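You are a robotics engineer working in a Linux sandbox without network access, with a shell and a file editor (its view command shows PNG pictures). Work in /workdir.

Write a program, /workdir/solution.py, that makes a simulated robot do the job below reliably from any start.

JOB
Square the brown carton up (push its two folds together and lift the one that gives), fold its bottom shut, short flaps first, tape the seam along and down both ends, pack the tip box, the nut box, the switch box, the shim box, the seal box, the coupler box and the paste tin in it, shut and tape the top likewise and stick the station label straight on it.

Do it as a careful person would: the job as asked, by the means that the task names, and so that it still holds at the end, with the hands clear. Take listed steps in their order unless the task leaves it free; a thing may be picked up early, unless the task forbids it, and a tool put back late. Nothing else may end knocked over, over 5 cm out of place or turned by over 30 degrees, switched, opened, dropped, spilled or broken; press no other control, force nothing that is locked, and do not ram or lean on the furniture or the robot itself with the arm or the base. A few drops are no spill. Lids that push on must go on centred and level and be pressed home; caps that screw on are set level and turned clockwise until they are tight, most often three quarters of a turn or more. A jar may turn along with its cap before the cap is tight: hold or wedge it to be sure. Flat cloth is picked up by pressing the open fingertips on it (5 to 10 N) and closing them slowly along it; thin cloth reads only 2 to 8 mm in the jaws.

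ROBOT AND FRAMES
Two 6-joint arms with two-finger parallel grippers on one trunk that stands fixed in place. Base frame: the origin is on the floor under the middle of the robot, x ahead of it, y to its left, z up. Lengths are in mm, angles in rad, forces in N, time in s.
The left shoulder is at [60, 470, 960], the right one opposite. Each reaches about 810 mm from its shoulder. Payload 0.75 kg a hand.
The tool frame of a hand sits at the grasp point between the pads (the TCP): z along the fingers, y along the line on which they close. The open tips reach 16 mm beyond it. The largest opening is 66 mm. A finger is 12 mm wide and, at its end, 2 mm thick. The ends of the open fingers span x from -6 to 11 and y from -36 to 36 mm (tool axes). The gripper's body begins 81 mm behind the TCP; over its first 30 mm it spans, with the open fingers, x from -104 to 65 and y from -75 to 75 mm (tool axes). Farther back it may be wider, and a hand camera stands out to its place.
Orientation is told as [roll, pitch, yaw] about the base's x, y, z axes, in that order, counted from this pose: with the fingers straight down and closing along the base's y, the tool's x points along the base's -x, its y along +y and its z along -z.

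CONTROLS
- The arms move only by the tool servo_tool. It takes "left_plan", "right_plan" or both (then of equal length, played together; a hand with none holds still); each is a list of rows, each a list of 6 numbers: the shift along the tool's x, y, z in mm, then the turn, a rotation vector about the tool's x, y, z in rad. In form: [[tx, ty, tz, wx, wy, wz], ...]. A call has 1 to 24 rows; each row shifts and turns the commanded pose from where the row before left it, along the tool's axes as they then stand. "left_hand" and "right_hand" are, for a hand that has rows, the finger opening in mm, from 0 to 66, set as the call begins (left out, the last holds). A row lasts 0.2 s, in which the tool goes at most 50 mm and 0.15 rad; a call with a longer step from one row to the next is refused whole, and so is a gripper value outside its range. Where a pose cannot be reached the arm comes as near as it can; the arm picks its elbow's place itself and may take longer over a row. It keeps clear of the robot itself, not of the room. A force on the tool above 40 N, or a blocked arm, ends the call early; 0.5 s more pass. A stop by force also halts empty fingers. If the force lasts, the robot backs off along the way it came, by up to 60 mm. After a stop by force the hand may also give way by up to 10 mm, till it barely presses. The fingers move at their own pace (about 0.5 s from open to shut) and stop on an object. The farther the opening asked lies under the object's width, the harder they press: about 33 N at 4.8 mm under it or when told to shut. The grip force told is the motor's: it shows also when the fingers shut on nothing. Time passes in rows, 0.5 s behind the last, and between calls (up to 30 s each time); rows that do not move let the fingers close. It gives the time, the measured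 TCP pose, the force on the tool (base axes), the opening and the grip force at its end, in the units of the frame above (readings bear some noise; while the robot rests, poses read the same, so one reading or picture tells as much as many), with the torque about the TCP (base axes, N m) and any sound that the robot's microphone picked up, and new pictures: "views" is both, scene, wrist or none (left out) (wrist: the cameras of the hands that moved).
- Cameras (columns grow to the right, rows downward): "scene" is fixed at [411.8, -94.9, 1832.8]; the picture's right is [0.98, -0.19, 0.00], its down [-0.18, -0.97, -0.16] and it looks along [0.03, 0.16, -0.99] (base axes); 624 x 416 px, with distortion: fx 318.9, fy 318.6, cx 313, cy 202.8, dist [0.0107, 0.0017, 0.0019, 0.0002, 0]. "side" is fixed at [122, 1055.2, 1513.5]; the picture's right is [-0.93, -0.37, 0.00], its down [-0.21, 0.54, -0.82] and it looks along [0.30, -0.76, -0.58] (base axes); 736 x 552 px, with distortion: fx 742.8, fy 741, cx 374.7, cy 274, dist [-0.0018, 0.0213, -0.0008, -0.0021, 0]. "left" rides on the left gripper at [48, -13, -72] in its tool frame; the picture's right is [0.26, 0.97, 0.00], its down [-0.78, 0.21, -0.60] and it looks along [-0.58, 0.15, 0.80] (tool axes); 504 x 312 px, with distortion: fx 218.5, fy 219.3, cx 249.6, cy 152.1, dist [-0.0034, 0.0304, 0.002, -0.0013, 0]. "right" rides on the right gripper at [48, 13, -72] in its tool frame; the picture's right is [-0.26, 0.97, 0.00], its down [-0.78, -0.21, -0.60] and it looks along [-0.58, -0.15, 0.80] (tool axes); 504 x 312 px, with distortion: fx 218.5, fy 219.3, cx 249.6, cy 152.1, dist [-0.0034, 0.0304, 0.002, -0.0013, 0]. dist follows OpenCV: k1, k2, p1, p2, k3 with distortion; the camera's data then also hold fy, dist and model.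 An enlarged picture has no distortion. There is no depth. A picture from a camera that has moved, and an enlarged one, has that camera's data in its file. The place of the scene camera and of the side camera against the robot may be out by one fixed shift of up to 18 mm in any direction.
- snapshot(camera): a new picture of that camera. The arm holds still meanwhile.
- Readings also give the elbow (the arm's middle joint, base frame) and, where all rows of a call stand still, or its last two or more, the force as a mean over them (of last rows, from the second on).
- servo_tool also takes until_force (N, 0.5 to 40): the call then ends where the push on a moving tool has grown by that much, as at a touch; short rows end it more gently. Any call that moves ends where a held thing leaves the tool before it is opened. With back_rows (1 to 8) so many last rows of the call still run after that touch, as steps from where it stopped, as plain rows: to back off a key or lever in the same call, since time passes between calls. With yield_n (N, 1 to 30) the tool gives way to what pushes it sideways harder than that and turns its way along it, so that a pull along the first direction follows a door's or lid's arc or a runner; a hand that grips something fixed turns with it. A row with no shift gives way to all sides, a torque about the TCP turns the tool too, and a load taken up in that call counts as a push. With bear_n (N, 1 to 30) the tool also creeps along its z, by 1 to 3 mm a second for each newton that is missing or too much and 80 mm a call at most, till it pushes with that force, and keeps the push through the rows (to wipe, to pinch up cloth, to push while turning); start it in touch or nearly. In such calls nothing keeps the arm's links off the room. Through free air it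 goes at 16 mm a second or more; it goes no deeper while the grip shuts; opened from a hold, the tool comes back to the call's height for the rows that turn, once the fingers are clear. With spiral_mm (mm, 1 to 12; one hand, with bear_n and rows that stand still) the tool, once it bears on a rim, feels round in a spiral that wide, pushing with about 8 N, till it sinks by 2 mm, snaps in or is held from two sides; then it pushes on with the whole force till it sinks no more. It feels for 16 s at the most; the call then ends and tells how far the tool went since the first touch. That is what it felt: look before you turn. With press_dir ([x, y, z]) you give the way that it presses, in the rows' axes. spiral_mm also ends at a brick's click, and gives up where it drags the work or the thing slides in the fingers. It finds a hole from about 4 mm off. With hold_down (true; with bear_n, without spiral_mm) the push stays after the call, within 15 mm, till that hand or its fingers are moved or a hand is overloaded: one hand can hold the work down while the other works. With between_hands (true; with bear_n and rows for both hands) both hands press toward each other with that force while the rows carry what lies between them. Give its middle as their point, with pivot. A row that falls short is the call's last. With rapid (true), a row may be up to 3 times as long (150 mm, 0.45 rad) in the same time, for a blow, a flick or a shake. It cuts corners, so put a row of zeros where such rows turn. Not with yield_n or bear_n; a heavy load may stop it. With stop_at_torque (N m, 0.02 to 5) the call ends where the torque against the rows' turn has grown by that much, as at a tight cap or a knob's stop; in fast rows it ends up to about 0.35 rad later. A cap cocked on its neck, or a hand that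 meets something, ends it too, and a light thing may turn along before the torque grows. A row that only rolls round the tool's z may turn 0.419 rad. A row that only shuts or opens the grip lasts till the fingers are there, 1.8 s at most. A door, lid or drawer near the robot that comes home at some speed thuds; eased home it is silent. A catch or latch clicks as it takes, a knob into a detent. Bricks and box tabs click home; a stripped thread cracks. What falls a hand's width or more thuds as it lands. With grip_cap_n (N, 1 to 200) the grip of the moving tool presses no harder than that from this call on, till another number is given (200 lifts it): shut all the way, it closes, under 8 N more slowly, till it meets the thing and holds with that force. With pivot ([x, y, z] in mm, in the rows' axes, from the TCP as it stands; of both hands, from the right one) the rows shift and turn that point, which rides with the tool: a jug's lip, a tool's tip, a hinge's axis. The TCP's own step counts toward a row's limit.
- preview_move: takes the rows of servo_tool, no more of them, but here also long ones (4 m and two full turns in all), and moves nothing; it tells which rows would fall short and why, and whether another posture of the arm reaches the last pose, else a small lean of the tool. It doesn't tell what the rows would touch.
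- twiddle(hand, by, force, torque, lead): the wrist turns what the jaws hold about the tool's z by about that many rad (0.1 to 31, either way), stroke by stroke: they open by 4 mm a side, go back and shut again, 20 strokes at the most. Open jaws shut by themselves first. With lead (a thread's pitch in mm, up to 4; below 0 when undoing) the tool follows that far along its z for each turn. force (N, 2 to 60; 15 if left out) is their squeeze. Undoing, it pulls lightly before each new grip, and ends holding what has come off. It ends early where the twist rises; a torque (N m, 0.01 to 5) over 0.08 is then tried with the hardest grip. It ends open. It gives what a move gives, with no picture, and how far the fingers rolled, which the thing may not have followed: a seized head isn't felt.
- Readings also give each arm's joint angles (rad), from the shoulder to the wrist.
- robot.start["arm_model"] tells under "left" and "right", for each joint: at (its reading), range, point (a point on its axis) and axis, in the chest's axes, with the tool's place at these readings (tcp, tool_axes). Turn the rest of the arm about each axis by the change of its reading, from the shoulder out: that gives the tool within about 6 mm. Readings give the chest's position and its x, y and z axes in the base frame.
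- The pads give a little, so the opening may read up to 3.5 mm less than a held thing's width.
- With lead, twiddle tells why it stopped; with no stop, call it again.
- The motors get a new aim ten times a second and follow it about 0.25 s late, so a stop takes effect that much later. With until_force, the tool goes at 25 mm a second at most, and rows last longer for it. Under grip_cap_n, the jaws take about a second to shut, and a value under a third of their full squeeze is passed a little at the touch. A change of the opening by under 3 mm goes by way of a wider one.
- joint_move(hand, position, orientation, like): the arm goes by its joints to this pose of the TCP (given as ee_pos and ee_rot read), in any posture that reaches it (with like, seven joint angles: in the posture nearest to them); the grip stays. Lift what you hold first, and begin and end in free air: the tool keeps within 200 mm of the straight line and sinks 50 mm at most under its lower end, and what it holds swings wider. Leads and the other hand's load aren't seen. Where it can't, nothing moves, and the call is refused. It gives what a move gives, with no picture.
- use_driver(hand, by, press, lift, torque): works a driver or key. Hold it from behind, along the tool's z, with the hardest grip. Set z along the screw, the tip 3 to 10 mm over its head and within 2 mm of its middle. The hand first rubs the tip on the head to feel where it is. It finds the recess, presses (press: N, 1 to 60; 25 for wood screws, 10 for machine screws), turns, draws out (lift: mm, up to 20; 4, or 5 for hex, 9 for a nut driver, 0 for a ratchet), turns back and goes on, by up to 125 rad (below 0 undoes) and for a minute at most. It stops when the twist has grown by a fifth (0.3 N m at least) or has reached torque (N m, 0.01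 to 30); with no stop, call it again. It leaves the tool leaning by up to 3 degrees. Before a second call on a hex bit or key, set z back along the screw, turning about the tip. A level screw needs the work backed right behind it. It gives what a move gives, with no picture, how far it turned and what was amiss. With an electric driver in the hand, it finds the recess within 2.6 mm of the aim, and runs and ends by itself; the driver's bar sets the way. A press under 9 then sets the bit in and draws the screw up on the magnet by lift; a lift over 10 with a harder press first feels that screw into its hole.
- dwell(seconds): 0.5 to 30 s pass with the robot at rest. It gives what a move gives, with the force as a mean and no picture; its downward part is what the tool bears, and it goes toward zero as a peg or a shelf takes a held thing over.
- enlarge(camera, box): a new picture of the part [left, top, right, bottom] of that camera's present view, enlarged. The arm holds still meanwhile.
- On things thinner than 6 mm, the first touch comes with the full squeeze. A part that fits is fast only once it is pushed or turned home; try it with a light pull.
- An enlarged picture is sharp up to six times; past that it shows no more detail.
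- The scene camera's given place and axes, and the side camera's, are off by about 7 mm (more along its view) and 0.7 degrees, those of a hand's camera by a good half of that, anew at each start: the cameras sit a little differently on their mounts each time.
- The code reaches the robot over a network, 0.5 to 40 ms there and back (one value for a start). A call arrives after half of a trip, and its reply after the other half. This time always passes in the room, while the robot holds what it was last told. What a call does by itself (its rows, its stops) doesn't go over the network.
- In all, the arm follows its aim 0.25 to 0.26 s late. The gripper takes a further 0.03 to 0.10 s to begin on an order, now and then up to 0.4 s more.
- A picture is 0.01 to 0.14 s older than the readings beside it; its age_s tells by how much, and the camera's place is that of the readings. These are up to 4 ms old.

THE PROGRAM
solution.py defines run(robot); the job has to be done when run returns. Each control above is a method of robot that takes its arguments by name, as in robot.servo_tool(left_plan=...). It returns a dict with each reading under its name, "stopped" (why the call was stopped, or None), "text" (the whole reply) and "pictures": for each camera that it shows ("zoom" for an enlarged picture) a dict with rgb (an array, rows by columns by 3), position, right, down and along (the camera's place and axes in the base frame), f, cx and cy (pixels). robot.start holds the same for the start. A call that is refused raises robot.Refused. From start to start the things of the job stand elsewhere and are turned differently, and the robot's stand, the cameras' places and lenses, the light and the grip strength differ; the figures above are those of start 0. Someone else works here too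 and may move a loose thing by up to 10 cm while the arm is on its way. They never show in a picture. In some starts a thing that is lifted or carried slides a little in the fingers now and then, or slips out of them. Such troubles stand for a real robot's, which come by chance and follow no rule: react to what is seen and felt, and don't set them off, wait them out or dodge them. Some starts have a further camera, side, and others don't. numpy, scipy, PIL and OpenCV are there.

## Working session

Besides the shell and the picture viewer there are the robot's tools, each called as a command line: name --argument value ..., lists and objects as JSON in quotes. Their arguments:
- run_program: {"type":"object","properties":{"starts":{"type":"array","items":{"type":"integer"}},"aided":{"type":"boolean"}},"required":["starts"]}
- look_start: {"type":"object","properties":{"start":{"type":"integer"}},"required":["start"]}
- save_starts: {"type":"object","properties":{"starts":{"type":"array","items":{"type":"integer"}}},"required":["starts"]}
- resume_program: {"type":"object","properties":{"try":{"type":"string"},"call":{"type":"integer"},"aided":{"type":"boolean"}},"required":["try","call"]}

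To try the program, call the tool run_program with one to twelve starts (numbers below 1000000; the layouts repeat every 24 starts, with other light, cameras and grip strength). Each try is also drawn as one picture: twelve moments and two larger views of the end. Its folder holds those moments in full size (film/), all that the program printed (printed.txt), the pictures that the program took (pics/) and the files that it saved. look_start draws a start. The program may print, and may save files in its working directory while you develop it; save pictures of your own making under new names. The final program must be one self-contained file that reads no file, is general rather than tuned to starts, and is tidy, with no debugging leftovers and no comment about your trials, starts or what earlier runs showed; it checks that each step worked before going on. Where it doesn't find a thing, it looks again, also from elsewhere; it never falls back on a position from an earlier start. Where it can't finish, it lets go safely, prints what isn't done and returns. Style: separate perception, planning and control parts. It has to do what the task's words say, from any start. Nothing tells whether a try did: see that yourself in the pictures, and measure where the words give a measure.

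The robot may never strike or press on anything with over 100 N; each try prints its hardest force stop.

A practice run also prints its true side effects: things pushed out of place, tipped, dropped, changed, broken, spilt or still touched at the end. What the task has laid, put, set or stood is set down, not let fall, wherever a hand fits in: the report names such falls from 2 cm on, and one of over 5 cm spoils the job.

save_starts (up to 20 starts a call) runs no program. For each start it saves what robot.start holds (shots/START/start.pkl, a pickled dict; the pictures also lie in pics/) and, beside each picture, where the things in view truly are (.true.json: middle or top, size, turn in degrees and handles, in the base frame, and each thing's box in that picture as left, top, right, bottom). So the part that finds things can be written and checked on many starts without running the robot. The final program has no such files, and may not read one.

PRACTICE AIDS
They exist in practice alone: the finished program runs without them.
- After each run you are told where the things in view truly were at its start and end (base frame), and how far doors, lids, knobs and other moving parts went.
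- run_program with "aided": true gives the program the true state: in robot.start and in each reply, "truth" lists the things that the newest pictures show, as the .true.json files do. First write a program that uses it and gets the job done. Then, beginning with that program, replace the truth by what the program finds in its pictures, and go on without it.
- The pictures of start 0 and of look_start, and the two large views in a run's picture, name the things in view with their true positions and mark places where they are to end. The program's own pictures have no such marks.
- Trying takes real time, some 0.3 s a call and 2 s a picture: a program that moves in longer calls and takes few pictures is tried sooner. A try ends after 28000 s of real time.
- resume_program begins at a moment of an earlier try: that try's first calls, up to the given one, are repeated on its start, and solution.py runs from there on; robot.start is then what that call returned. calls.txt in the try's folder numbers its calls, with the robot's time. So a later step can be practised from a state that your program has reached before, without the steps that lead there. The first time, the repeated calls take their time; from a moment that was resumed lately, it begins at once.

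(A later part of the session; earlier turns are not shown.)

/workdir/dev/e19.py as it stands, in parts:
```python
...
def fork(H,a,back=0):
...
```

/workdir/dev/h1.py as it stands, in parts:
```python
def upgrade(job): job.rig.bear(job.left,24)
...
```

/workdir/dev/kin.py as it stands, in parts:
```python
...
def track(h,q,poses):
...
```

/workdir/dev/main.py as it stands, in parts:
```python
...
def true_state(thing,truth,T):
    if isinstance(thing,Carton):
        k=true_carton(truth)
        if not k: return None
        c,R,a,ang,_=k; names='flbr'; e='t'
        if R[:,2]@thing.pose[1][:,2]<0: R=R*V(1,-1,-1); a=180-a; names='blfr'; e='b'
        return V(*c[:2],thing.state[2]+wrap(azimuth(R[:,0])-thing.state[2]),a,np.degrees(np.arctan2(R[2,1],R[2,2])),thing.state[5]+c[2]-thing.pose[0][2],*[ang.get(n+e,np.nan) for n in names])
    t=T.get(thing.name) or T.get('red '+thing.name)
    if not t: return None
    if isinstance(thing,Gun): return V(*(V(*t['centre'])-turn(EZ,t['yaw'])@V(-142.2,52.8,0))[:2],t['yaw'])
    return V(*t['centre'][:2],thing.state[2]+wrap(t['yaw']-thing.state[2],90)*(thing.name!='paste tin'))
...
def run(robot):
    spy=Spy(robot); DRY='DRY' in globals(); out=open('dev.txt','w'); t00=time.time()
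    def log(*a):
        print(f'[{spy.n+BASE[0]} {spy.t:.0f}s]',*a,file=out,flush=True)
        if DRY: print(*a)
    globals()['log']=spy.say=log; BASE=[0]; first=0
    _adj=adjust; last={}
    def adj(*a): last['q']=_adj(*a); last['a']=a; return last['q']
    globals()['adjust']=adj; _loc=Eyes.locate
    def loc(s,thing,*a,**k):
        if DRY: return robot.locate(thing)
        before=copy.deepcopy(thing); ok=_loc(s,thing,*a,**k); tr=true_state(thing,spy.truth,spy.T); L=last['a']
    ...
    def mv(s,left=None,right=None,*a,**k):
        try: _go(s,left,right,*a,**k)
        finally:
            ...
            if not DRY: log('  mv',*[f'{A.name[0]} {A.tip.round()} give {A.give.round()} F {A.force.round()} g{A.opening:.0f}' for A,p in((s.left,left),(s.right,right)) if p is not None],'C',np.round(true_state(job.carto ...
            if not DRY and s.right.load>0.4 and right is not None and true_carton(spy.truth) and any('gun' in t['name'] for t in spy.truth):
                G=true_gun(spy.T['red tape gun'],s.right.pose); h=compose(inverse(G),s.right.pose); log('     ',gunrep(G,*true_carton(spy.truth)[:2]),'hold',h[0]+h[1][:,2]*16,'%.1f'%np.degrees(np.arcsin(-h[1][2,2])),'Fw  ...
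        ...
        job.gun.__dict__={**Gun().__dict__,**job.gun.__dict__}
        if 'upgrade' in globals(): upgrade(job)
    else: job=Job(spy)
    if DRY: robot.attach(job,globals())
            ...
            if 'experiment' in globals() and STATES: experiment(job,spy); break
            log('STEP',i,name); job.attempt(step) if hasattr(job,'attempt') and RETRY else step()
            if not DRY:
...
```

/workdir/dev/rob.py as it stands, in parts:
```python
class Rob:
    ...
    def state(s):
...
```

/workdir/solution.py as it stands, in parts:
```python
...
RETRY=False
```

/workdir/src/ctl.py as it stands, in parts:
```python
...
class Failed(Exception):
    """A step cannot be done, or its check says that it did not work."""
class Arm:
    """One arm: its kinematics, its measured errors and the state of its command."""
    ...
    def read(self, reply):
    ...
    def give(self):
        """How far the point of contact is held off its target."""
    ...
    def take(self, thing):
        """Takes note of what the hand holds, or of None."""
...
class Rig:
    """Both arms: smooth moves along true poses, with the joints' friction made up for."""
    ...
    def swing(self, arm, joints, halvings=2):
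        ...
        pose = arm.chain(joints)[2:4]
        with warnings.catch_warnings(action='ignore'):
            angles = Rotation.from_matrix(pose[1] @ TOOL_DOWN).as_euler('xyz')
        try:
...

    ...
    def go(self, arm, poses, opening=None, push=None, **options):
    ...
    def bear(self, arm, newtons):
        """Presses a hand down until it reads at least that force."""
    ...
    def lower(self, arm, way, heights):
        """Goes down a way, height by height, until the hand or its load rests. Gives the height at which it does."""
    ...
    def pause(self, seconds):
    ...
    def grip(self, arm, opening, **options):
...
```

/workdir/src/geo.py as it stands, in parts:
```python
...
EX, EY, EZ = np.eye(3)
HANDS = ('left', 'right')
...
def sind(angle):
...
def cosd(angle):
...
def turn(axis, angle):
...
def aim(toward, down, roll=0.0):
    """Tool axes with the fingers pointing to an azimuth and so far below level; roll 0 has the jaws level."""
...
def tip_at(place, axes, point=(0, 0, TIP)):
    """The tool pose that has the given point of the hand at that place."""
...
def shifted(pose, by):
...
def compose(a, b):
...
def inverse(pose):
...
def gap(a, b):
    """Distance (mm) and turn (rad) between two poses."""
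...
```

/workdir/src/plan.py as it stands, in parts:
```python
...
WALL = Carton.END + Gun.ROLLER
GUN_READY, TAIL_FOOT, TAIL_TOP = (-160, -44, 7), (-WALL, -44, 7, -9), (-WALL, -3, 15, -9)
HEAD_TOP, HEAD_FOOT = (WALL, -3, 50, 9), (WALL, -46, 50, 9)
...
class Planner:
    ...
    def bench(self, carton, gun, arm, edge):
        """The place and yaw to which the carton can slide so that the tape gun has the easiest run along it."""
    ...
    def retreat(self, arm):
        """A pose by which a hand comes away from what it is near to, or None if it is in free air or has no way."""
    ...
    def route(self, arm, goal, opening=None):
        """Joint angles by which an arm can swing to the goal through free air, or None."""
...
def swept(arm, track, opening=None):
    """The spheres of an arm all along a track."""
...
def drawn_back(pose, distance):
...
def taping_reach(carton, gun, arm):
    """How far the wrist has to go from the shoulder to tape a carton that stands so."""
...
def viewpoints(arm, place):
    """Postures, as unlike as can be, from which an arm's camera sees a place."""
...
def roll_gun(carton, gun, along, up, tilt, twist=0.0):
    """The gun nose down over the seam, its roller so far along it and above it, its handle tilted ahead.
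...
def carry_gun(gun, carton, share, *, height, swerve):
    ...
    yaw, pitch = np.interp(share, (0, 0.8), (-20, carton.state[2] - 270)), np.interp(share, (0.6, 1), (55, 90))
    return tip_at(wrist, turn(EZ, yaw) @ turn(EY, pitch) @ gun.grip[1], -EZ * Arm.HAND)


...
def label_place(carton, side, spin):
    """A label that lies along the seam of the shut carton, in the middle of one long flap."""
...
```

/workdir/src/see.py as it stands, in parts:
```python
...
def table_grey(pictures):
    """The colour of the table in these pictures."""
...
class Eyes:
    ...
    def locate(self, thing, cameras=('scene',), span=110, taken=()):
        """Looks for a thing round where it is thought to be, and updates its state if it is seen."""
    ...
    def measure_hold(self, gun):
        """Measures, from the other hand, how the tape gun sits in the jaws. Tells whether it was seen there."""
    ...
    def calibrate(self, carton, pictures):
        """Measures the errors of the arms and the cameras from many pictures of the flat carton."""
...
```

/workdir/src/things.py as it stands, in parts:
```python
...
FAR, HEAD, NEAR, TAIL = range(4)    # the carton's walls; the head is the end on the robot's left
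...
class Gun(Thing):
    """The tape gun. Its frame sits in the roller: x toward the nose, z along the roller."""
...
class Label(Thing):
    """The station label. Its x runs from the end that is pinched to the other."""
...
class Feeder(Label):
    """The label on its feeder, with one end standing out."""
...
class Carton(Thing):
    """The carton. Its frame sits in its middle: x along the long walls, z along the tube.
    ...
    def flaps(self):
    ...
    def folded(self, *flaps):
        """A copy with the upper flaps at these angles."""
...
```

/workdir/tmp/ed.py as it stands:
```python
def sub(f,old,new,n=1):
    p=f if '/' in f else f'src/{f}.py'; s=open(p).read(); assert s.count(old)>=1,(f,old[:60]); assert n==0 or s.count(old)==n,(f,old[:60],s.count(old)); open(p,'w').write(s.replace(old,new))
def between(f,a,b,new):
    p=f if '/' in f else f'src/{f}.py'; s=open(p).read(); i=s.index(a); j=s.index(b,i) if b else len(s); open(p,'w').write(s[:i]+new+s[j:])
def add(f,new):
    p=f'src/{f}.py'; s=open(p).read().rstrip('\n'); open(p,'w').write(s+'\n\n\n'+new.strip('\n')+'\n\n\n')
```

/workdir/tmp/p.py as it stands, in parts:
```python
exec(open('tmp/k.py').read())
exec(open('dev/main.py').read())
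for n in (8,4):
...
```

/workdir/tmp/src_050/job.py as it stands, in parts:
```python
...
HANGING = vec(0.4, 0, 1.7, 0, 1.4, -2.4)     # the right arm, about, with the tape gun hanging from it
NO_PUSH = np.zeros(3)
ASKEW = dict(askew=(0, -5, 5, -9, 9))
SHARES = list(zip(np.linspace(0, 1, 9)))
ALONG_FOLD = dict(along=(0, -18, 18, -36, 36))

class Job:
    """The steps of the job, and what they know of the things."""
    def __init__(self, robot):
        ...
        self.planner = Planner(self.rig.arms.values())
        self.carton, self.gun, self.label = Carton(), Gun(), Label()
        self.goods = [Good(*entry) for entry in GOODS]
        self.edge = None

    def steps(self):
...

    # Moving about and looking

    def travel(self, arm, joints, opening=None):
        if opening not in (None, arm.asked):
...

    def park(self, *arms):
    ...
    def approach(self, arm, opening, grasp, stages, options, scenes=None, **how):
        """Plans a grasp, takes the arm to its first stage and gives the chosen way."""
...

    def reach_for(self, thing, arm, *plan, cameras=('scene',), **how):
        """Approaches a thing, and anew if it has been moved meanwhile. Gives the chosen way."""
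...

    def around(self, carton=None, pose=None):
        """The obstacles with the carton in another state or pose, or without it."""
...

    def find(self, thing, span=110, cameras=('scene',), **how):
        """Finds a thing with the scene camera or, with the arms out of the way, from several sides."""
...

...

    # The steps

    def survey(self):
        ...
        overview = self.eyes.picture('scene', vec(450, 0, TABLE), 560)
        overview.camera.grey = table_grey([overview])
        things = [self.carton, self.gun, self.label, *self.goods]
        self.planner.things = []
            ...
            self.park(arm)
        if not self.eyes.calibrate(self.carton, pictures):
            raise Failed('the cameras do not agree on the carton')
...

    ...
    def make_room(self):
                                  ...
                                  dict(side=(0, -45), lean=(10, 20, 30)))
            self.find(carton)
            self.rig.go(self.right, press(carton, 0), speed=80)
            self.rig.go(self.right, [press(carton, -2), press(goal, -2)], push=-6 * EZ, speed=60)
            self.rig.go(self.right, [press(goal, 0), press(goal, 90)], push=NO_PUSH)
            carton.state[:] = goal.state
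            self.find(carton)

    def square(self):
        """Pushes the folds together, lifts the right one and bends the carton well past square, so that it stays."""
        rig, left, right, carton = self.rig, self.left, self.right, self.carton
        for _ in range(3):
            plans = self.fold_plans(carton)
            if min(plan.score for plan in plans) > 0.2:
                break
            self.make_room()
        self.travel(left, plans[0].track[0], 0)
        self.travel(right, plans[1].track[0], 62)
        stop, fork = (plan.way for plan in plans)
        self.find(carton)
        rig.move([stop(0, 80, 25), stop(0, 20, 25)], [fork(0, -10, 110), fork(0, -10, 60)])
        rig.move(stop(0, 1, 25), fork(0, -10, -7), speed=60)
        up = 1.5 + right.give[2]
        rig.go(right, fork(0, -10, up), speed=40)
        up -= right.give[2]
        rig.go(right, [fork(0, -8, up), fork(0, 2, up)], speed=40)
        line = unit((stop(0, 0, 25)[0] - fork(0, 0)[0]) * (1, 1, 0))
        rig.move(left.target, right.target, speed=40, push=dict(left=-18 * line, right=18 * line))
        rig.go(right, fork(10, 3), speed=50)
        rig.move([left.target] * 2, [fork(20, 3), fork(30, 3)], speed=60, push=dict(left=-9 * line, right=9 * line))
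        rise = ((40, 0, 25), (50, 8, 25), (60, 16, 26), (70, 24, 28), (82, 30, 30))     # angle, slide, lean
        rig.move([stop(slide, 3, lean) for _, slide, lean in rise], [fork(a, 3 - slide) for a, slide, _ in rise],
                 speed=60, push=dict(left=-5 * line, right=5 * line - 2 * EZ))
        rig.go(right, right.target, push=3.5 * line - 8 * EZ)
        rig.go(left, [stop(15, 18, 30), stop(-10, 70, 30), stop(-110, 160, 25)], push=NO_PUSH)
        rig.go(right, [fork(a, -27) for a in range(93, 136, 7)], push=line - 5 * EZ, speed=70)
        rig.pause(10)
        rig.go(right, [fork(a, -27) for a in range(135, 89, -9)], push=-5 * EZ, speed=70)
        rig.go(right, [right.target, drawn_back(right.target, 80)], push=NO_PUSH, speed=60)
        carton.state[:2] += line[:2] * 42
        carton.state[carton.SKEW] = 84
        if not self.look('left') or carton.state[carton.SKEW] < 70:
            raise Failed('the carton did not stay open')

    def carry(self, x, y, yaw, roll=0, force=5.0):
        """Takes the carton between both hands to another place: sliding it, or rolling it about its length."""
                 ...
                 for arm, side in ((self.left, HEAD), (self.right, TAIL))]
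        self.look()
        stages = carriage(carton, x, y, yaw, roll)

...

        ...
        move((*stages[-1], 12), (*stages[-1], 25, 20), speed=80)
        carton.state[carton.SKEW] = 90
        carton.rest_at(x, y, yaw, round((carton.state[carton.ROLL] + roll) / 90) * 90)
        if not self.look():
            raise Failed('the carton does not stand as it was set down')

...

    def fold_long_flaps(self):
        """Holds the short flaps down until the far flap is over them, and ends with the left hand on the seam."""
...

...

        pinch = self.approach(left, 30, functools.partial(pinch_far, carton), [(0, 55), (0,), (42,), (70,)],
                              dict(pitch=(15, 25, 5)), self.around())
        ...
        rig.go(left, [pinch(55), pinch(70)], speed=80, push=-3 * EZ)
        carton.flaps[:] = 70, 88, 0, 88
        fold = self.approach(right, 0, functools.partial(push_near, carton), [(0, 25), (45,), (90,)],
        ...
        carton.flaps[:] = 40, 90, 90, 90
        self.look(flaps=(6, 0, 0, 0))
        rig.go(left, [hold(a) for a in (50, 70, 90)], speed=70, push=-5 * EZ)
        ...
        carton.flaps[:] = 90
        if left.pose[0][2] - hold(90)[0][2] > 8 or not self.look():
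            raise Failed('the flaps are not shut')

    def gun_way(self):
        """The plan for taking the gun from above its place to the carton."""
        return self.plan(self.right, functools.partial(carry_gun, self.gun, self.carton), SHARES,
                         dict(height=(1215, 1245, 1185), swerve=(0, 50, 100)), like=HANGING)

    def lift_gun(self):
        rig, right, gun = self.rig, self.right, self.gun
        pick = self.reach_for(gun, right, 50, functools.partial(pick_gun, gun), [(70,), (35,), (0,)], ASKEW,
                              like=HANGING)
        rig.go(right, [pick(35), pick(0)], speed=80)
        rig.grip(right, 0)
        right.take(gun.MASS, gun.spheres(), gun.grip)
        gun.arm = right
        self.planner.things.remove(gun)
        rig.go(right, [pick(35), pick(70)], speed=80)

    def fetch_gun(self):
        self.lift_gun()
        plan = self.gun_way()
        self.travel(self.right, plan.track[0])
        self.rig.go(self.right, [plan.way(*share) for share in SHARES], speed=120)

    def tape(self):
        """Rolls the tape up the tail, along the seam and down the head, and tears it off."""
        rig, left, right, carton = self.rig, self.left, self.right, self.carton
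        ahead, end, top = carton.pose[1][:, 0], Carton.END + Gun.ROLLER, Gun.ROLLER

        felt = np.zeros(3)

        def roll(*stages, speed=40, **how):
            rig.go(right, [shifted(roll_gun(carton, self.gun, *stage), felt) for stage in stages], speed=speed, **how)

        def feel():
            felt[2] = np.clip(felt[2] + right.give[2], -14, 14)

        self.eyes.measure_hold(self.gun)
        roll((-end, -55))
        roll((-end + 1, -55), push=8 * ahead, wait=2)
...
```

```bash
cd /workdir && python3 - <<'EOF'
exec(open('tmp/ed.py').read())
sub('ctl',"        with warnings.catch_warnings(action='ignore'):\n","        with warnings.catch_warnings():\n            warnings.filterwarnings('ignore', 'Gimbal lock')\n")
sub('job',"ASKEW = dict(askew=(0, -5, 5, -9, 9))\nSHARES = list(zip(np.linspace(0, 1, 9)))\n","ASKEW = (0, -5, 5, -9, 9)\nSHARES = np.linspace(0, 1, 9)\n")
sub('job',"Carton(), Gun(), Label()\n","Carton(), Gun(), Feeder()\n")
sub('job',"self.carton, self.gun, self.label = ","self.carton, self.gun, self.feeder = ")
sub('job',"[self.carton, self.gun, self.label, *self.goods]","[self.carton, self.gun, self.feeder, *self.goods]")
sub('job',"        self.edge = None\n","""        self.edge = None        # the table's near edge
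        self.gun_place = None   # where the gun was taken from, until it is back
        self.label = None       # the label, once it has left the feeder
        self.hidden = None      # a thing that the hands hide in the present step
""")
between('job',"    # Moving about and looking","    def travel",'''    # Mishaps

    def attempt(self, name, step, tries=5):
        """Does a step, and again after a mishap. Each step goes on from the state that it finds."""
        self.hidden = None
        for count in range(tries):
            try:
                if count:
                    self.recover()
                return step()
            except (Failed, self.rig.robot.Refused) as failure:
                print(f'While {name}: {failure}')
        raise Failed(name)

    def recover(self):
        """Takes note of what has slipped, brings the hands into free air and finds the carton again."""
        for arm in self.rig.arms.values():
            if arm.lost:
                arm.held.state[:2] = arm.held.pose[0][:2]
                arm.take(None)
            if not arm.steady:
                self.withdraw(arm)
        if self.edge and not self.look() and not self.left.steady:
            self.find(self.carton)

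    def withdraw(self, arm):
        self.rig.go(arm, arm.target, push=NO_PUSH)
        if arm.opening < 12 and not arm.held:
            self.rig.grip(arm, 14)
        for _ in range(3):
            pose = self.planner.retreat(arm)
            if pose:
                self.rig.go(arm, pose, speed=80)

    def give_up(self):
        """Sets down what the hands hold and takes them out of the way, as far as that can be done."""
        self.left.steady = False
        for action in (self.recover, self.return_gun, self.return_good, lambda: self.park(self.left, self.right)):
            with contextlib.suppress(Failed, self.rig.robot.Refused):
                action()

    # Moving about and looking

''')
between('job',"    def reach_for","    def around",'')
between('job',"    def find(self","    # The steps",'''    def locate(self, thing, cameras, span=110):
        others = [good for good in self.goods if good is not thing and good in self.planner.things]
        return self.eyes.locate(thing, cameras, span, others if thing in self.goods else ())

    def look(self, *hands):
        """Measures the carton without moving the arms. Tells whether it was seen."""
        return self.locate(self.carton, ('scene', *hands))

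    def find(self, thing, span=110):
        """Finds a thing with the scene camera or, with the arms out of the way, from several sides."""
        if self.locate(thing, ['scene'], span):
            return
        self.park(*(arm for arm in (self.left, self.right) if not arm.busy))
        if self.locate(thing, ['scene'], span + 120):
            return
        arm = self.left if thing.state[1] > 0 else self.right
        for joints in viewpoints(arm, thing.middle + EZ * 50):
            if not arm.busy and self.planner.route(arm, joints):
                self.travel(arm, joints)
                if self.locate(thing, [arm.name], span + 60):
                    return
        raise Failed(f'the {thing.name} is not to be seen')

    def confirm(self, thing, *views):
        """Measures a thing again just before the hands touch it. Raises Failed if they have to begin anew."""
        before = thing.pose
        if not any(self.locate(thing, view) for view in views or [['scene']]) and self.hidden is not thing:
            self.hidden = thing
            self.find(thing)
            raise Failed(f'the {thing.name} was out of sight')
        distance, angle = gap(before, thing.pose)
        if distance > 15 or angle > 0.15:
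            raise Failed(f'the {thing.name} has been moved')

''')
sub('job',"        overview.camera.grey = table_grey([overview])\n","        overview.camera.grey = table_grey([overview])\n")
sub('job',"        if not self.eyes.calibrate(","        self.confirm(self.carton)\n        if not self.eyes.calibrate(")
sub('job',"            self.find(carton)\n            self.rig.go(self.right, press(carton, 0)","            self.confirm(carton)\n            self.rig.go(self.right, press(carton, 0)")
sub('job',"        self.find(carton)\n        rig.move([stop(0, 80","        self.confirm(carton)\n        rig.move([stop(0, 80")
between('job',"        rig.go(right, right.target, push=3.5","        rig.pause(10)",'''        rig.go(right, right.target, push=3.5 * line - 15 * EZ)
        rig.move([stop(15, 18, 30), stop(-10, 70, 30)], [fork(88, -27), fork(97, -27)], speed=80,
                 push=dict(left=NO_PUSH, right=3 * line - 12 * EZ))
        rig.go(left, stop(-110, 160, 25))
        rig.go(right, [fork(a, -27) for a in range(107, 136, 7)], push=line - 5 * EZ, speed=70)
''')
sub('job',"        carton.state[carton.SKEW] = 84\n","        carton.state[carton.SKEW] = 90\n")
sub('job',"        self.look()\n        stages = carriage","        self.confirm(carton)\n        stages = carriage")
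between('job',"        if not self.look():\n            raise Failed('the carton does not stand","    def fold_long_flaps",'''        self.find(carton)

    def present(self):
        carton = self.carton
        self.carry(*self.planner.bench(carton, self.gun, self.right, self.edge), force=10 if carton.lower.min() > 45 else 5)
        if taping_reach(carton, self.gun, self.right) > 585:
            raise Failed('the carton stands too far off')

    def stand(self):
        if self.carton.state[Carton.ROLL]:
            self.carry(max(400, self.edge + 100), 35, 92, 90)

    def slide_back(self):
        self.carry(max(375, self.edge + 100), 20, 92)

    def turn_over(self):
        if self.carton.flaps.min() > 45:
            self.carry(max(365, self.edge + 88), 65, 92, 180)

    def fold_short_flaps(self):
        """Folds both short flaps at once, so that the carton stays put, and past level, so that they stay down."""
        rig, carton = self.rig, self.carton
        angles = np.linspace(0, 140, 8)
        stages = [(0, 20), *zip(angles)]
        scenes = [self.around(carton.folded(carton.flaps[FAR], a, carton.flaps[NEAR], a)) for a, *_ in stages]
        options = dict(spin=(0, 180), out=(36, 30), near=(0, 10))
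        right = self.plan(self.right, functools.partial(push_short, carton, TAIL), stages, options, scenes, opening=0)
        left = self.plan(self.left, functools.partial(push_short, carton, HEAD), stages, options, scenes, opening=0,
                         partner=swept(self.right, right.track, 0))
        self.travel(self.left, left.track[0], 0)
        self.travel(self.right, right.track[0], 0)
        self.confirm(carton)

        def move(*stages, **how):
            rig.move(*([plan.way(*stage) for stage in stages] for plan in (left, right)), **how)

        move((0, 20), *zip(angles[:4]), speed=90)
        move(*zip(angles[4:]), speed=60, push=dict(left=-6 * EZ, right=-6 * EZ))
        rig.pause(8)
        move(*zip(angles[:2:-1]), (angles[2], 10), push=dict(left=NO_PUSH, right=NO_PUSH))
        carton.flaps[[HEAD, TAIL]] = 78
        if not self.look(*HANDS):
            self.find(carton)
        if carton.flaps[[HEAD, TAIL]].min() < 68:
            raise Failed('the short flaps do not stay down')

''')
between('job',"        pinch = self.approach(left, 30","        carton.flaps[:] = 70, 88",'''        far, near = carton.flaps[[FAR, NEAR]]
        pinch = self.approach(left, 30, functools.partial(pinch_far, carton), [(far, 55), (far,), (42,), (70,)],
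                              dict(pitch=(15, 25, 5)), self.around())
        wedge = max(far, near) < 15 and self.approach(right, 66, functools.partial(wedge_shorts, carton),
                                                      [(120,), (-5,)], dict(pitch=(72, 80)), self.around())
        self.confirm(carton, ['scene', *HANDS], ['scene'])
        across, far = carton.pose[1][:, 1], carton.flaps[FAR]
        rig.move([pinch(far, 45), pinch(far)], [wedge(100), wedge(30)] if wedge else None, speed=90)
        if wedge:
            rig.go(right, wedge(-5), speed=40)
        rig.grip(left, 0)
        if left.opening < 1.5:
            raise Failed('the jaws have missed the far flap')
        rig.go(left, [pinch(a) for a in np.linspace(far, 42, 4)[1:]], speed=80, push=1.5 * across - EZ)
        if wedge:
            rig.go(right, [wedge(20), wedge(120)], 40)
        rig.go(left, [pinch(55), pinch(70)], speed=80, push=-3 * EZ)
''')
sub('job',"carton.flaps[:] = 70, 88, 0, 88","carton.flaps[:] = 70, 88, near, 88")
sub('job',"self.look(flaps=(6, 0, 0, 0))","self.look()")
between('job',"        if left.pose[0][2] - hold(90)",None,'''        if left.pose[0][2] - hold(90)[0][2] > 8 or not self.look():
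            carton.flaps[[FAR, NEAR]] = 50
            raise Failed('the flaps are not shut')
        left.steady = True

    def lift_gun(self):
        rig, right, gun = self.rig, self.right, self.gun
        gun.hold[:] = gun.HOLD
        pick = self.approach(right, 50, functools.partial(pick_gun, gun), [(70,), (35,), (0,)], dict(askew=ASKEW),
                             like=HANGING)
        self.confirm(gun, ['scene'], ['right'])
        rig.go(right, [pick(35), pick(0)], speed=80)
        rig.grip(right, 0)
        if not 17 < right.opening < 28:
            raise Failed('the jaws have missed the handle')
        self.gun_place = self.gun_place or copy.deepcopy(gun)
        right.take(gun)
        rig.go(right, [pick(35), pick(70)], speed=80)

    def swing_gun(self, goal):
        """Takes the held gun along the way between its place (0) and the carton (1)."""
        plan = self.plan(self.right, functools.partial(carry_gun, self.gun, self.carton), list(zip(SHARES)),
                         dict(height=(1215, 1245, 1185), swerve=(0, 50, 100)), like=HANGING)
        here = min(SHARES, key=lambda share: gap(plan.way(share), self.right.target)[1])
        if here == 0 < goal:
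            self.travel(self.right, plan.track[0])
        if here != goal:
            self.rig.go(self.right, [plan.way(share) for share in np.linspace(here, goal, len(SHARES))], speed=120)

    def fetch_gun(self):
        if not self.gun.arm:
            self.lift_gun()
        self.swing_gun(1)

    def roll(self, *stages, speed=40, felt=0.0, **how):
        """Takes the gun through stages of taping; felt is how much higher the carton feels than it looks."""
        poses = [shifted(roll_gun(self.carton, self.gun, *stage), EZ * felt) for stage in stages]
        self.rig.go(self.right, poses, speed=speed, **how)

    def rewind_gun(self):
        """Takes the gun back over the carton to its tail, if it is anywhere along the seam."""
        along, across, _ = compose(inverse(self.carton.pose), self.gun.pose)[0]
        if along > -WALL and abs(across) < 120:
            self.roll((along + 20, 40, 15), (-165, 40, 20), GUN_READY, speed=120)

    def tape(self):
        """Rolls one strip up the tail, along the seam and down the head, and tears it off.

        The tape is heard to rip off the roll wherever it takes hold, and to snap where it ends.
        """
        rig, left, right, carton = self.rig, self.left, self.right, self.carton
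        ahead, top, legs = carton.pose[1][:, 0], Gun.ROLLER - 1, []

        def listen():
            legs.append(rig.heard)
            rig.heard = ''

        if not self.gun.arm:
            self.fetch_gun()
        self.rewind_gun()
        rig.bear(left, 20)
        self.roll(GUN_READY)
        self.eyes.measure_hold(self.gun)
        rig.heard = ''
        self.roll(TAIL_FOOT[:3])
        self.roll(TAIL_FOOT, push=10 * ahead)
        self.roll(TAIL_TOP)
        self.roll(TAIL_TOP[:3], push=NO_PUSH, speed=80)
        listen()
        self.roll((-WALL, top + 10, 17), (-113, top + 10, 12), (-113, top + 4, 12))
        felt = 0.0
        for along, tilt in ((-113, 12), (-112, 12), (-60, 8), (10, 0)):
            self.roll((along, top, tilt), felt=felt, push=-10 * EZ, wait=1)
            felt = np.clip(felt + right.give[2], -14, 14)
        listen()
        if 'rip' not in legs[-1]:
            raise Failed('the tape does not take hold')
        self.hold_beside_seam()
        for along in (65, 114):
            self.roll((along, top, 12), felt=felt)
            felt = np.clip(felt + right.give[2], -14, 14)
        listen()
        self.roll((WALL - 10, top + 4, 20), (WALL + 4, top + 4, 45), felt=felt, push=NO_PUSH, speed=80)
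        self.roll(HEAD_TOP[:3], felt=felt)
        self.roll(HEAD_TOP, felt=felt, push=-10 * ahead)
        self.roll(HEAD_FOOT, felt=felt)
        listen()
        self.roll(HEAD_FOOT[:3], push=NO_PUSH, speed=80)
        self.roll((WALL + 20, -46, 46), (WALL + 90, -40, 20), (WALL + 70, 35, 10), speed=90)
        self.rewind_gun()
        if not all('rip' in leg and 'snap' not in leg for leg in legs):
            raise Failed(f'the strip has a gap {legs}')
        left.steady = False
        rig.go(left, [left.target, drawn_back(shifted(left.target, EZ * 40), 60)], push=NO_PUSH)
        self.park(left)

    def hold_beside_seam(self):
        """Moves the left hand from the seam to the far flap, unless it is there."""
        rig, left, carton = self.rig, self.left, self.carton
        if compose(inverse(carton.pose), left.pose)[0][1] > -30:
            rig.go(left, [left.target, drawn_back(left.target, 60)], push=NO_PUSH)
            hold = self.approach(left, 52, functools.partial(hold_far, carton), [(35,), (0,)],
                                 dict(toward=(115, 100, 130), pitch=(50, 40)))
            rig.go(left, hold(0), speed=60)
        rig.bear(left, 22)

    def return_gun(self):
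        """Lays the gun where it was taken from. It is taken up again if it comes to lie elsewhere."""
        rig, right, gun = self.rig, self.right, self.gun
        if self.gun_place and not gun.arm:
            self.check_gun()
        if not self.gun_place:
            return
        if not gun.arm:
            self.lift_gun()
        gun.state[:] = self.gun_place.state
        self.rewind_gun()
        self.swing_gun(0)
        lay = self.approach(right, None, functools.partial(pick_gun, gun), [(70,), (25,)],
                            dict(askew=ASKEW, ahead=(0, 7, 14)), like=HANGING)
        rig.go(right, [lay(35), lay(22)], speed=80)
        rest = rig.lower(right, lay, (12, 6, 0, -6))
        right.take(None)
        rig.go(right, lay(min(rest, 0)), wait=2)
        rig.grip(right, 50)
        rig.go(right, [lay(35), lay(70)])
        if not self.check_gun():
            raise Failed('the tape gun is not at its place')

    def check_gun(self):
        self.find(self.gun)
        if np.linalg.norm(self.gun.middle - self.gun_place.middle) < 22 and gap(self.gun.pose, self.gun_place.pose)[1] < 0.2:
            self.gun_place = None
        return not self.gun_place

    def pack(self, good):
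        rig, left, carton = self.rig, self.left, self.carton
        self.park(self.right)
        if not good.arm:
            pick = self.approach(left, min(good.size[1] + 18, 66), functools.partial(pick_good, good), [(70,), (0,)],
                                 dict(spin=range(0, 360, 30 if good.round else 180)))
            self.confirm(good, ['left'], ['scene'])
            rig.go(left, [pick(45), pick(0)], speed=80)
            rig.grip(left, 0)
            if abs(left.opening + 2 - good.size[1]) > 5:
                rig.grip(left, 66)
                raise Failed(f'the jaws have missed the {good.name}')
            left.take(good)
            rig.go(left, pick(70))
        self.look()
        stow = self.approach(left, None, functools.partial(stow_good, carton, good), [(210,), (120,), (60,), (12,)],
                             dict(shift=(-2,)))
        self.confirm(carton, ['scene'], ['scene', 'left'])
        rig.go(left, [stow(200), stow(50)], speed=110)
        rest, tilt = rig.lower(left, stow, (38, 28, 18, 10, 4, -2, -8)), abs(good.slot.tilt)
        left.take(None)
        self.planner.things.remove(good)
        rig.go(left, stow(rest - 2, tilt / 4), good.size[1] + 8 + tilt / 3, wait=2)
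        rig.go(left, [stow(rest + 35, tilt / 4), stow(210)])

    def return_good(self):
        """Sets a held good back on the table."""
        good = self.left.held
        if good:
            lay = self.approach(self.left, None, functools.partial(pick_good, good), [(70,), (20,)], dict(spin=(0, 180)))
            self.rig.lower(self.left, lay, (20, 10, 4, -2))
            self.left.take(None)
            self.rig.grip(self.left, 66)
            self.rig.go(self.left, lay(70))

    def label_plans(self):
        """The plans for taking the label off the feeder and for laying it down, with one grip for both."""
        choose, obstacles, pairs = functools.partial(self.planner.choose, self.right), self.planner.obstacles(), []
        for askew, roll in itertools.product((0, 20, -20, 35, -35, 50, -50, 65, -65), (90, -90)):
            pinch = choose(functools.partial(pinch_label, self.feeder, askew=askew, roll=roll),
                           [(-45, 50), (-29, 0), (0, 0), (-20, 110)], dict(pitch=(35, 42)), obstacles, opening=30)
            if pinch.score > -0.6:
                pairs.append((pinch, choose(functools.partial(lay_label, self.carton, askew=askew, roll=roll),
                                            [(40, 130), (2, 14), (-40, 16)],
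                                            dict(spin=(180, 0), side=(1, -1), pitch=(35, 42)), obstacles, opening=20)))
        pinch, lay = max(pairs, key=lambda pair: min(pair[0].score, pair[1].score, 0.7), default=(None, None))
        if not lay or lay.score < -0.6:
            raise Failed('the right hand has no room to work')
        return pinch, lay

    def stick_label(self):
        """Peels the label off the feeder, touches its hanging end down and lays the rest after it."""
        rig, right, carton = self.rig, self.right, self.carton
        self.find(carton)
        pinch, lay = self.label_plans()
        self.travel(right, pinch.track[0], 30)
        self.confirm(self.feeder, ['scene'], ['right'])
        rig.go(right, [pinch.way(-29, 0), pinch.way(0, 0)], speed=60)
        rig.grip(right, 0)
        rig.go(right, pinch.way(-20, 5), speed=25)
        rig.go(right, pinch.way(-20, 110), speed=75)
        way = lay.way.keywords
        self.label = label_place(carton, way['side'], way['spin'])
        self.label.grip = tip_at(Label.PINCH, aim(way['askew'], 0, way['roll']))
        right.take(self.label)
        self.travel(right, lay.track[0])
        self.look()
        rig.go(right, lay.way(43, 90))
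        rig.go(right, [lay.way(100 - 99 * cosd(a), 99 * sind(a)) for a in (50, 40, 30, 20, 8)], speed=40)
        right.take(None)
        rig.grip(right, 20)
        rig.go(right, [lay.way(-40, 16), lay.way(-40, 80)], speed=50)

    def press_label(self):
        """Dabs the label down, from its middle to its ends."""
        rig, right, label = self.rig, self.right, self.label
        self.park(right)
        self.find(label)
        dab = self.approach(right, 40, functools.partial(dab_label, label), [(0, 60), (46, 0), (-46, 0)],
                            dict(spin=(0, 180), lean=(0, 15, -15)))
        for along in (0, 23, 46, -23, -46):
            rig.go(right, [dab(along, 20), dab(along, 6)], speed=90)
            rig.lower(right, functools.partial(dab, along), (-3, -7))
            rig.go(right, dab(along, 20))
        rig.go(right, dab(-46, 80))
        self.park(self.left, right)
        self.find(label)


def run(robot):
    job = Job(robot)
    steps = job.steps()
    for index, (name, step) in enumerate(steps):
        try:
            job.attempt(name, step)
        except Failed:
            job.give_up()
            print('Not done:', ', '.join(name for name, _ in steps[index:]))
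            return
    print('The carton is packed, taped and labelled.')
''')
# harness
f='dev/main.py'
sub(f,"thing.state[5]+c[2]-thing.pose[0][2],","")
sub(f,"job.attempt(step) if hasattr(job,'attempt') and RETRY else step()","job.attempt(name,step) if RETRY else step()")
sub(f,"        if 'upgrade' in globals(): upgrade(job)\n","""        if not hasattr(job,'feeder'):
            old=job.label; job.feeder=Feeder(); job.feeder.state[:]=old.state; T=job.planner.things; T[T.index(old)]=job.feeder; job.label=job.hidden=job.gun_place=None
            job.carton.state=np.delete(job.carton.state,5); job.carton.state[4]=round(job.carton.state[4]/90)*90
            for t in T+job.goods: t.__dict__.setdefault('arm',None)
            if job.gun not in T: T.insert(1,job.gun); job.gun.arm=None; job.gun_place=copy.deepcopy(job.gun); job.right.take(job.gun)
            job.left.steady=first in(6,7,21,22)
            if job.carton.flaps.min()>80: job.carton.flaps[:]=90
        if 'upgrade' in globals(): upgrade(job)
""")
sub(f,"    globals()['log']=spy.say=log;","    _pr=print\n    def pr(*a,**k):\n        _pr(*a,**k)\n        if 'file' not in k and not DRY: _pr(f'[{spy.n+BASE[0]}] PRINT',*a,file=out,flush=True)\n    globals()['print']=pr; globals()['log']=spy.say=log;")
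sub(f,"s.right.load>0.4","s.right.held is job.gun")
EOF
cat > dev/drypatch.py <<'EOF'
_g=Rig.grip
def _grip(s,arm,opening,**k):
    _g(s,arm,opening,**k)
    if opening==0:
        import inspect; L=inspect.currentframe().f_back.f_locals
        s.robot.r.A[arm.name].opening=arm.opening=L['good'].size[1]-1 if 'good' in L else 22 if 'gun' in L else 3
Rig.grip=_grip
Rig.bear=lambda *a:None
EOF
sed -i "s/heard='rip snap'/heard='rip'/" dry; ./mk && time ./dryall
```

```text
0: 1 l0.34 stop_fold; 6 r-0.86 carry_gun; FAIL 6 fetching the tape gun Failed('the right hand has no room to work') line ['fetch_gun:1709', 'swing_gun:1698', 'plan:1411'] call 138
1: 1 r-0.20 fork_fold; 1 r-0.20 fork_fold; 1 r-0.45 fork_fold; 6 r-0.92 carry_gun; FAIL 6 fetching the tape gun Failed('the right hand has no room to work') line ['fetch_gun:1709', 'swing_gun:1698', 'plan:1411'] call 143
2: 1 r-0.42 fork_fold; 1 r-0.42 fork_fold; 1 r-0.73 fork_fold; 1 r0.29 fork_fold; 6 r-0.92 carry_gun; FAIL 6 fetching the tape gun Failed('the right hand has no room to work') line ['fetch_gun:1709', 'swing_gun:1698', 'plan:1411'] call 144
3: 1 l0.37 stop_fold; 6 r-0.88 carry_gun; FAIL 6 fetching the tape gun Failed('the right hand has no room to work') line ['fetch_gun:1709', 'swing_gun:1698', 'plan:1411'] call 139
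4: 6 r-0.87 carry_gun; FAIL 6 fetching the tape gun Failed('the right hand has no room to work') line ['fetch_gun:1709', 'swing_gun:1698', 'plan:1411'] call 139
5: 1 r-0.62 fork_fold; 1 r-0.62 fork_fold; 1 r-0.97 fork_fold; 1 r-1.44 fork_fold; 1 l0.20 stop_fold; 1 r0.30 fork_fold; 1 r-0.56 fork_fold; 1 r-0.40 fork_fold; 1 r-1.01 fork_fold; 3 l0.38 push_short; 6 r-0.88 carry_gun; FAIL 6 fetching the tape gun Failed('the right hand has no room to work') line ['fetch_gun:1709', 'swing_gun:1698', 'plan:1411'] call 143
6: 1 l0.29 stop_fold; 6 r-0.88 carry_gun; FAIL 6 fetching the tape gun Failed('the right hand has no room to work') line ['fetch_gun:1709', 'swing_gun:1698', 'plan:1411'] call 136
7: 6 r-0.84 carry_gun; FAIL 6 fetching the tape gun Failed('the right hand has no room to work') line ['fetch_gun:1709', 'swing_gun:1698', 'plan:1411'] call 133
8: 3 l0.38 push_short; 6 r-0.92 carry_gun; FAIL 6 fetching the tape gun Failed('the right hand has no room to work') line ['fetch_gun:1709', 'swing_gun:1698', 'plan:1411'] call 136
9: 6 r-0.88 carry_gun; FAIL 6 fetching the tape gun Failed('the right hand has no room to work') line ['fetch_gun:1709', 'swing_gun:1698', 'plan:1411'] call 136
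10: 1 l0.13 stop_fold; 1 l0.13 stop_fold; 6 r-0.88 carry_gun; FAIL 6 fetching the tape gun Failed('the right hand has no room to work') line ['fetch_gun:1709', 'swing_gun:1698', 'plan:1411'] call 144
11: 3 l0.39 push_short; 6 r-0.88 carry_gun; FAIL 6 fetching the tape gun Failed('the right hand has no room to work') line ['fetch_gun:1709', 'swing_gun:1698', 'plan:1411'] call 136
13: 6 r-0.88 carry_gun; FAIL 6 fetching the tape gun Failed('the right hand has no room to work') line ['fetch_gun:1709', 'swing_gun:1698', 'plan:1411'] call 137
real	0m33.343s
user	1m0.681s
sys	0m0.719s
```

```bash
cd /workdir && ./dry 8 v | grep -E "carry_gun|push_short|carry \[" | cut -c1-250
```

```text
carry [400  35  92  90] {}
plan right 0.44 ('push_short', {'spin': 0, 'out': 30, 'near': 0}, array([ 0.5,  0.2,  1.8, -1.9, -1. ,  1.3])) 0.1s slack 0.43 q4@9/10 step 0.14 room (3, 8, 'sph13@[414. -86. 935.]')
plan left 0.38 ('push_short', {'spin': 180, 'out': 30, 'near': 0}, array([ 0.3,  0.1,  2. ,  1.2,  1. , -2. ])) 0.2s slack 0.95 q2@9/10 step 0.14 room (3, 8, 'sph13@[386. 156. 935.]')
carry [390 -60 150] {'force': 5}
plan right -0.92 ('carry_gun', {'height': 1215, 'swerve': 100}, array([ 0.2, -0.2,  2. ,  0. ,  1.4, -2.6])) 0.1s slack 0.46 q6@0/27 step 0.10 room (-12, 8, 'sph52@[ 482. -136.  884.]')
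    plan = self.plan(self.right, functools.partial(carry_gun, self.gun, self.carton), list(zip(SHARES)),
```

```bash
cd /workdir && python3 - <<'EOF'
exec(open('tmp/ed.py').read())
sub('plan',"    return tip_at(wrist, turn(EZ, yaw) @ turn(EY, pitch) @ gun.grip[1], -EZ * Arm.HAND)","    axes = turn(EZ, yaw) @ turn(EY, pitch) @ turn(EZ, GUN_READY[2] * share ** 2)\n    return tip_at(wrist, axes @ gun.grip[1], -EZ * Arm.HAND)")
sub('job',"np.linspace(0, 140, 8)","np.linspace(0, 135, 8)")
sub('job',"out=(36, 30)","out=(32, 28)")
EOF
./mk && time ./dryall | sed 's/ 1 [lr][-0-9.]* [a-z_]*;//g'; ./dry 7 v | grep -E "push_short|carry \[|dab" | cut -c1-250
```

```text
  def f(**a): s.n+=1; return s.take(getattr(s.r,k)(**a))
  def f(**a): s.n+=1; return s.take(getattr(s.r,k)(**a))
  def f(**a): s.n+=1; return s.take(getattr(s.r,k)(**a))
  def f(**a): s.n+=1; return s.take(getattr(s.r,k)(**a))
  def f(**a): s.n+=1; return s.take(getattr(s.r,k)(**a))
  def f(**a): s.n+=1; return s.take(getattr(s.r,k)(**a))
0: 19 r0.39 touch_wall; 24 r0.29 lay_label; 24 r0.25 lay_label; 24 r-0.37 lay_label; 24 r-0.21 lay_label; 24 r-0.25 lay_label; 24 r-1.93 pinch_label; OK t=820 real=15
solution.py:1933: UserWarning: Gimbal lock detected. Setting third angle to zero since it is not possible to uniquely determine all angles.
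solution.py:1933: UserWarning: Gimbal lock detected. Setting third angle to zero since it is not possible to uniquely determine all angles.
solution.py:1933: UserWarning: Gimbal lock detected. Setting third angle to zero since it is not possible to uniquely determine all angles.
solution.py:1933: UserWarning: Gimbal lock detected. Setting third angle to zero since it is not possible to uniquely determine all angles.
solution.py:1933: UserWarning: Gimbal lock detected. Setting third angle to zero since it is not possible to uniquely determine all angles.
solution.py:1933: UserWarning: Gimbal lock detected. Setting third angle to zero since it is not possible to uniquely determine all angles.
1: 19 l0.30 touch_wall; 20 l-0.27 pinch_far; 24 r-2.31 pinch_label; 24 r-0.52 pinch_label; 24 r-2.60 pinch_label; 24 r-2.57 pinch_label; 24 r-0.36 pinch_label; 24 r-0.26 pinch_label; 24 r-inf None; 24 r-inf None; 24 r-inf None; 24 r-inf None; 24 r0.35 pinch_label; 24 r0.25 lay_label; 24 r-inf None; 24 r-inf None; 24 r-0.37 pinch_label; 24 r-0.25 lay_label; 24 r-1.16 pinch_label; OK t=841 real=15
2: 19 l0.30 touch_wall; 20 l-0.27 pinch_far; 24 r-0.17 lay_label; 24 r0.25 lay_label; 24 r-0.48 lay_label; 24 r-0.83 lay_label; 24 r-0.25 lay_label; 24 r-0.57 pinch_label; 24 r-0.42 lay_label; OK t=841 real=20
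3: 19 r0.39 touch_wall; 24 r-0.11 pinch_label; 24 r-0.10 pinch_label; 24 r-0.67 pinch_label; 24 r-0.66 pinch_label; 24 r-0.15 pinch_label; 24 r-0.14 pinch_label; 24 r0.29 lay_label; 24 r0.25 lay_label; 24 r-0.37 lay_label; 24 r-0.21 lay_label; 24 r-0.25 lay_label; 24 r-0.41 lay_label; OK t=816 real=14
4: 19 r0.39 touch_wall; 24 r0.39 pinch_label; 24 r0.29 lay_label; 24 r0.25 lay_label; 24 r-0.37 lay_label; 24 r-0.21 lay_label; 24 r-0.25 lay_label; 24 r-0.41 lay_label; OK t=810 real=17
5: 19 l0.30 touch_wall; 20 l-0.27 pinch_far; 24 r-2.75 pinch_label; 24 r-0.53 pinch_label; 24 r-3.54 pinch_label; 24 r-3.54 pinch_label; 24 r-0.74 pinch_label; 24 r-0.61 pinch_label; 24 r-inf None; 24 r-inf None; 24 r-0.66 pinch_label; 24 r-0.07 pinch_label; 24 r-inf None; 24 r-inf None; 24 r0.25 lay_label; 24 r-2.84 pinch_label; 24 r-2.72 pinch_label; 24 r-0.25 lay_label; 24 r-1.21 pinch_label; OK t=844 real=18
6: 19 l0.30 touch_wall; 20 l-0.27 pinch_far; 24 r-2.34 pinch_label; 24 r-1.14 pinch_label; 24 r-inf None; 24 r-inf None; 24 r-1.98 pinch_label; 24 r-0.60 pinch_label; 24 r-inf None; 24 r-inf None; 24 r-0.65 pinch_label; 24 r-0.56 pinch_label; 24 r-2.86 pinch_label; 24 r-2.86 pinch_label; 24 r0.27 pinch_label; 24 r0.25 lay_label; 24 r-2.41 pinch_label; 24 r-2.36 pinch_label; 24 r-0.25 lay_label; 24 r-1.06 pinch_label; OK t=829 real=15
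7: 19 l0.30 touch_wall; 20 l-0.27 pinch_far; 24 r-2.01 pinch_label; 24 r-1.99 pinch_label; 24 r-inf None; 24 r-inf None; 24 r-0.37 pinch_label; 24 r-0.49 pinch_label; 24 r-2.45 pinch_label; 24 r-2.44 pinch_label; 24 r-0.24 pinch_label; 24 r-1.18 pinch_label; 24 r-1.28 pinch_label; 24 r0.24 lay_label; 24 r-0.51 pinch_label; 24 r-0.48 lay_label; 24 r-0.96 pinch_label; 24 r-0.52 pinch_label; 24 r-0.25 lay_label; 24 r-1.22 pinch_label; OK t=818 real=12
8: 19 l0.30 touch_wall; 20 l-0.27 pinch_far; 24 r-0.17 lay_label; 24 r-0.16 pinch_label; 24 r-0.70 pinch_label; 24 r-0.48 lay_label; 24 r-0.83 lay_label; 24 r-1.89 pinch_label; 24 r-1.99 pinch_label; OK t=826 real=14
9: 19 l0.30 touch_wall; 20 l-0.27 pinch_far; 24 r0.17 pinch_label; 24 r0.18 pinch_label; 24 r-1.40 pinch_label; 24 r-1.39 pinch_label; 24 r-0.97 pinch_label; 24 r-0.96 pinch_label; 24 r-0.17 lay_label; 24 r0.25 lay_label; 24 r-0.48 lay_label; 24 r-0.83 lay_label; 24 r-0.25 lay_label; 24 r-0.42 lay_label; OK t=833 real=15
10: 13 l-0.19 pick_good; 19 l0.30 touch_wall; 20 l-0.27 pinch_far; 24 r-2.74 pinch_label; 24 r-0.53 pinch_label; 24 r-inf None; 24 r-inf None; 24 r-1.41 pinch_label; 24 r-0.60 pinch_label; 24 r-inf None; 24 r-inf None; 24 r-0.52 pinch_label; 24 r-inf None; 24 r-inf None; 24 r0.25 lay_label; 24 r-2.91 pinch_label; 24 r-2.90 pinch_label; 24 r-0.36 pinch_label; 24 r-0.25 lay_label; 24 r-1.22 pinch_label; OK t=841 real=13
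11: 19 r0.33 touch_wall; 24 r0.32 pinch_label; 24 r0.33 pinch_label; 24 r0.29 lay_label; 24 r0.25 lay_label; 24 r-0.37 lay_label; 24 r-0.20 lay_label; 24 r-0.25 lay_label; 24 r-1.01 pinch_label; OK t=817 real=13
13: 19 l0.30 touch_wall; 20 l-0.27 pinch_far; 24 r-0.53 pinch_label; 24 r-0.52 pinch_label; 24 r-0.22 pinch_label; 24 r-0.21 pinch_label; 24 r-0.17 lay_label; 24 r0.25 lay_label; 24 r-0.48 lay_label; 24 r-0.83 lay_label; 24 r-0.25 lay_label; 24 r-0.64 pinch_label; OK t=836 real=18
carry [400  35  92  90] {}
plan right 0.65 ('push_short', {'spin': 0, 'out': 28, 'near': 0}, array([ 0.5,  0.2,  1.8, -1.9, -1. ,  1.3])) 0.1s slack 0.38 q4@9/10 step 0.14 room (6, 8, 'sph13@[414. -83. 938.]')
plan left 0.61 ('push_short', {'spin': 180, 'out': 28, 'near': 0}, array([ 0.3,  0.1,  2. , -1.9, -1. ,  1.2])) 0.1s slack 0.42 q4@9/10 step 0.13 room (6, 8, 'sph15@[406. 154. 938.]')
carry [390 -60 150] {'force': 5}
carry [375  20  92] {}
carry [365  65  92 180] {}
plan right 0.63 ('push_short', {'spin': 0, 'out': 28, 'near': 0}, array([ 0.6,  0.3,  2. ,  1.5,  0.8, -2.1])) 0.1s slack 0.66 q2@9/10 step 0.17 room (6, 8, 'sph15@[359. -54. 854.]')
plan left 0.60 ('push_short', {'spin': 180, 'out': 28, 'near': 0}, array([ 0.3,  0.2,  2.3,  1.4,  1. , -2.3])) 0.1s slack 0.75 q6@0/10 step 0.18 room (6, 8, 'sph15@[371. 184. 854.]')
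carry [375   0 155] {'force': 10}
plan right 0.98 ('dab_label', {'spin': 0, 'lean': 0}, array([ 1. ,  0.6,  1.1,  0. ,  1.4, -1.7])) 0.0s slack 0.49 q2@9/10 step 0.05 room (28, 1, 'sph12@[319.  12. 880.]')
real	1m49.207s
user	3m20.708s
sys	0m0.854s
solution.py:1933: UserWarning: Gimbal lock detected. Setting third angle to zero since it is not possible to uniquely determine all angles.
  def f(**a): s.n+=1; return s.take(getattr(s.r,k)(**a))
```

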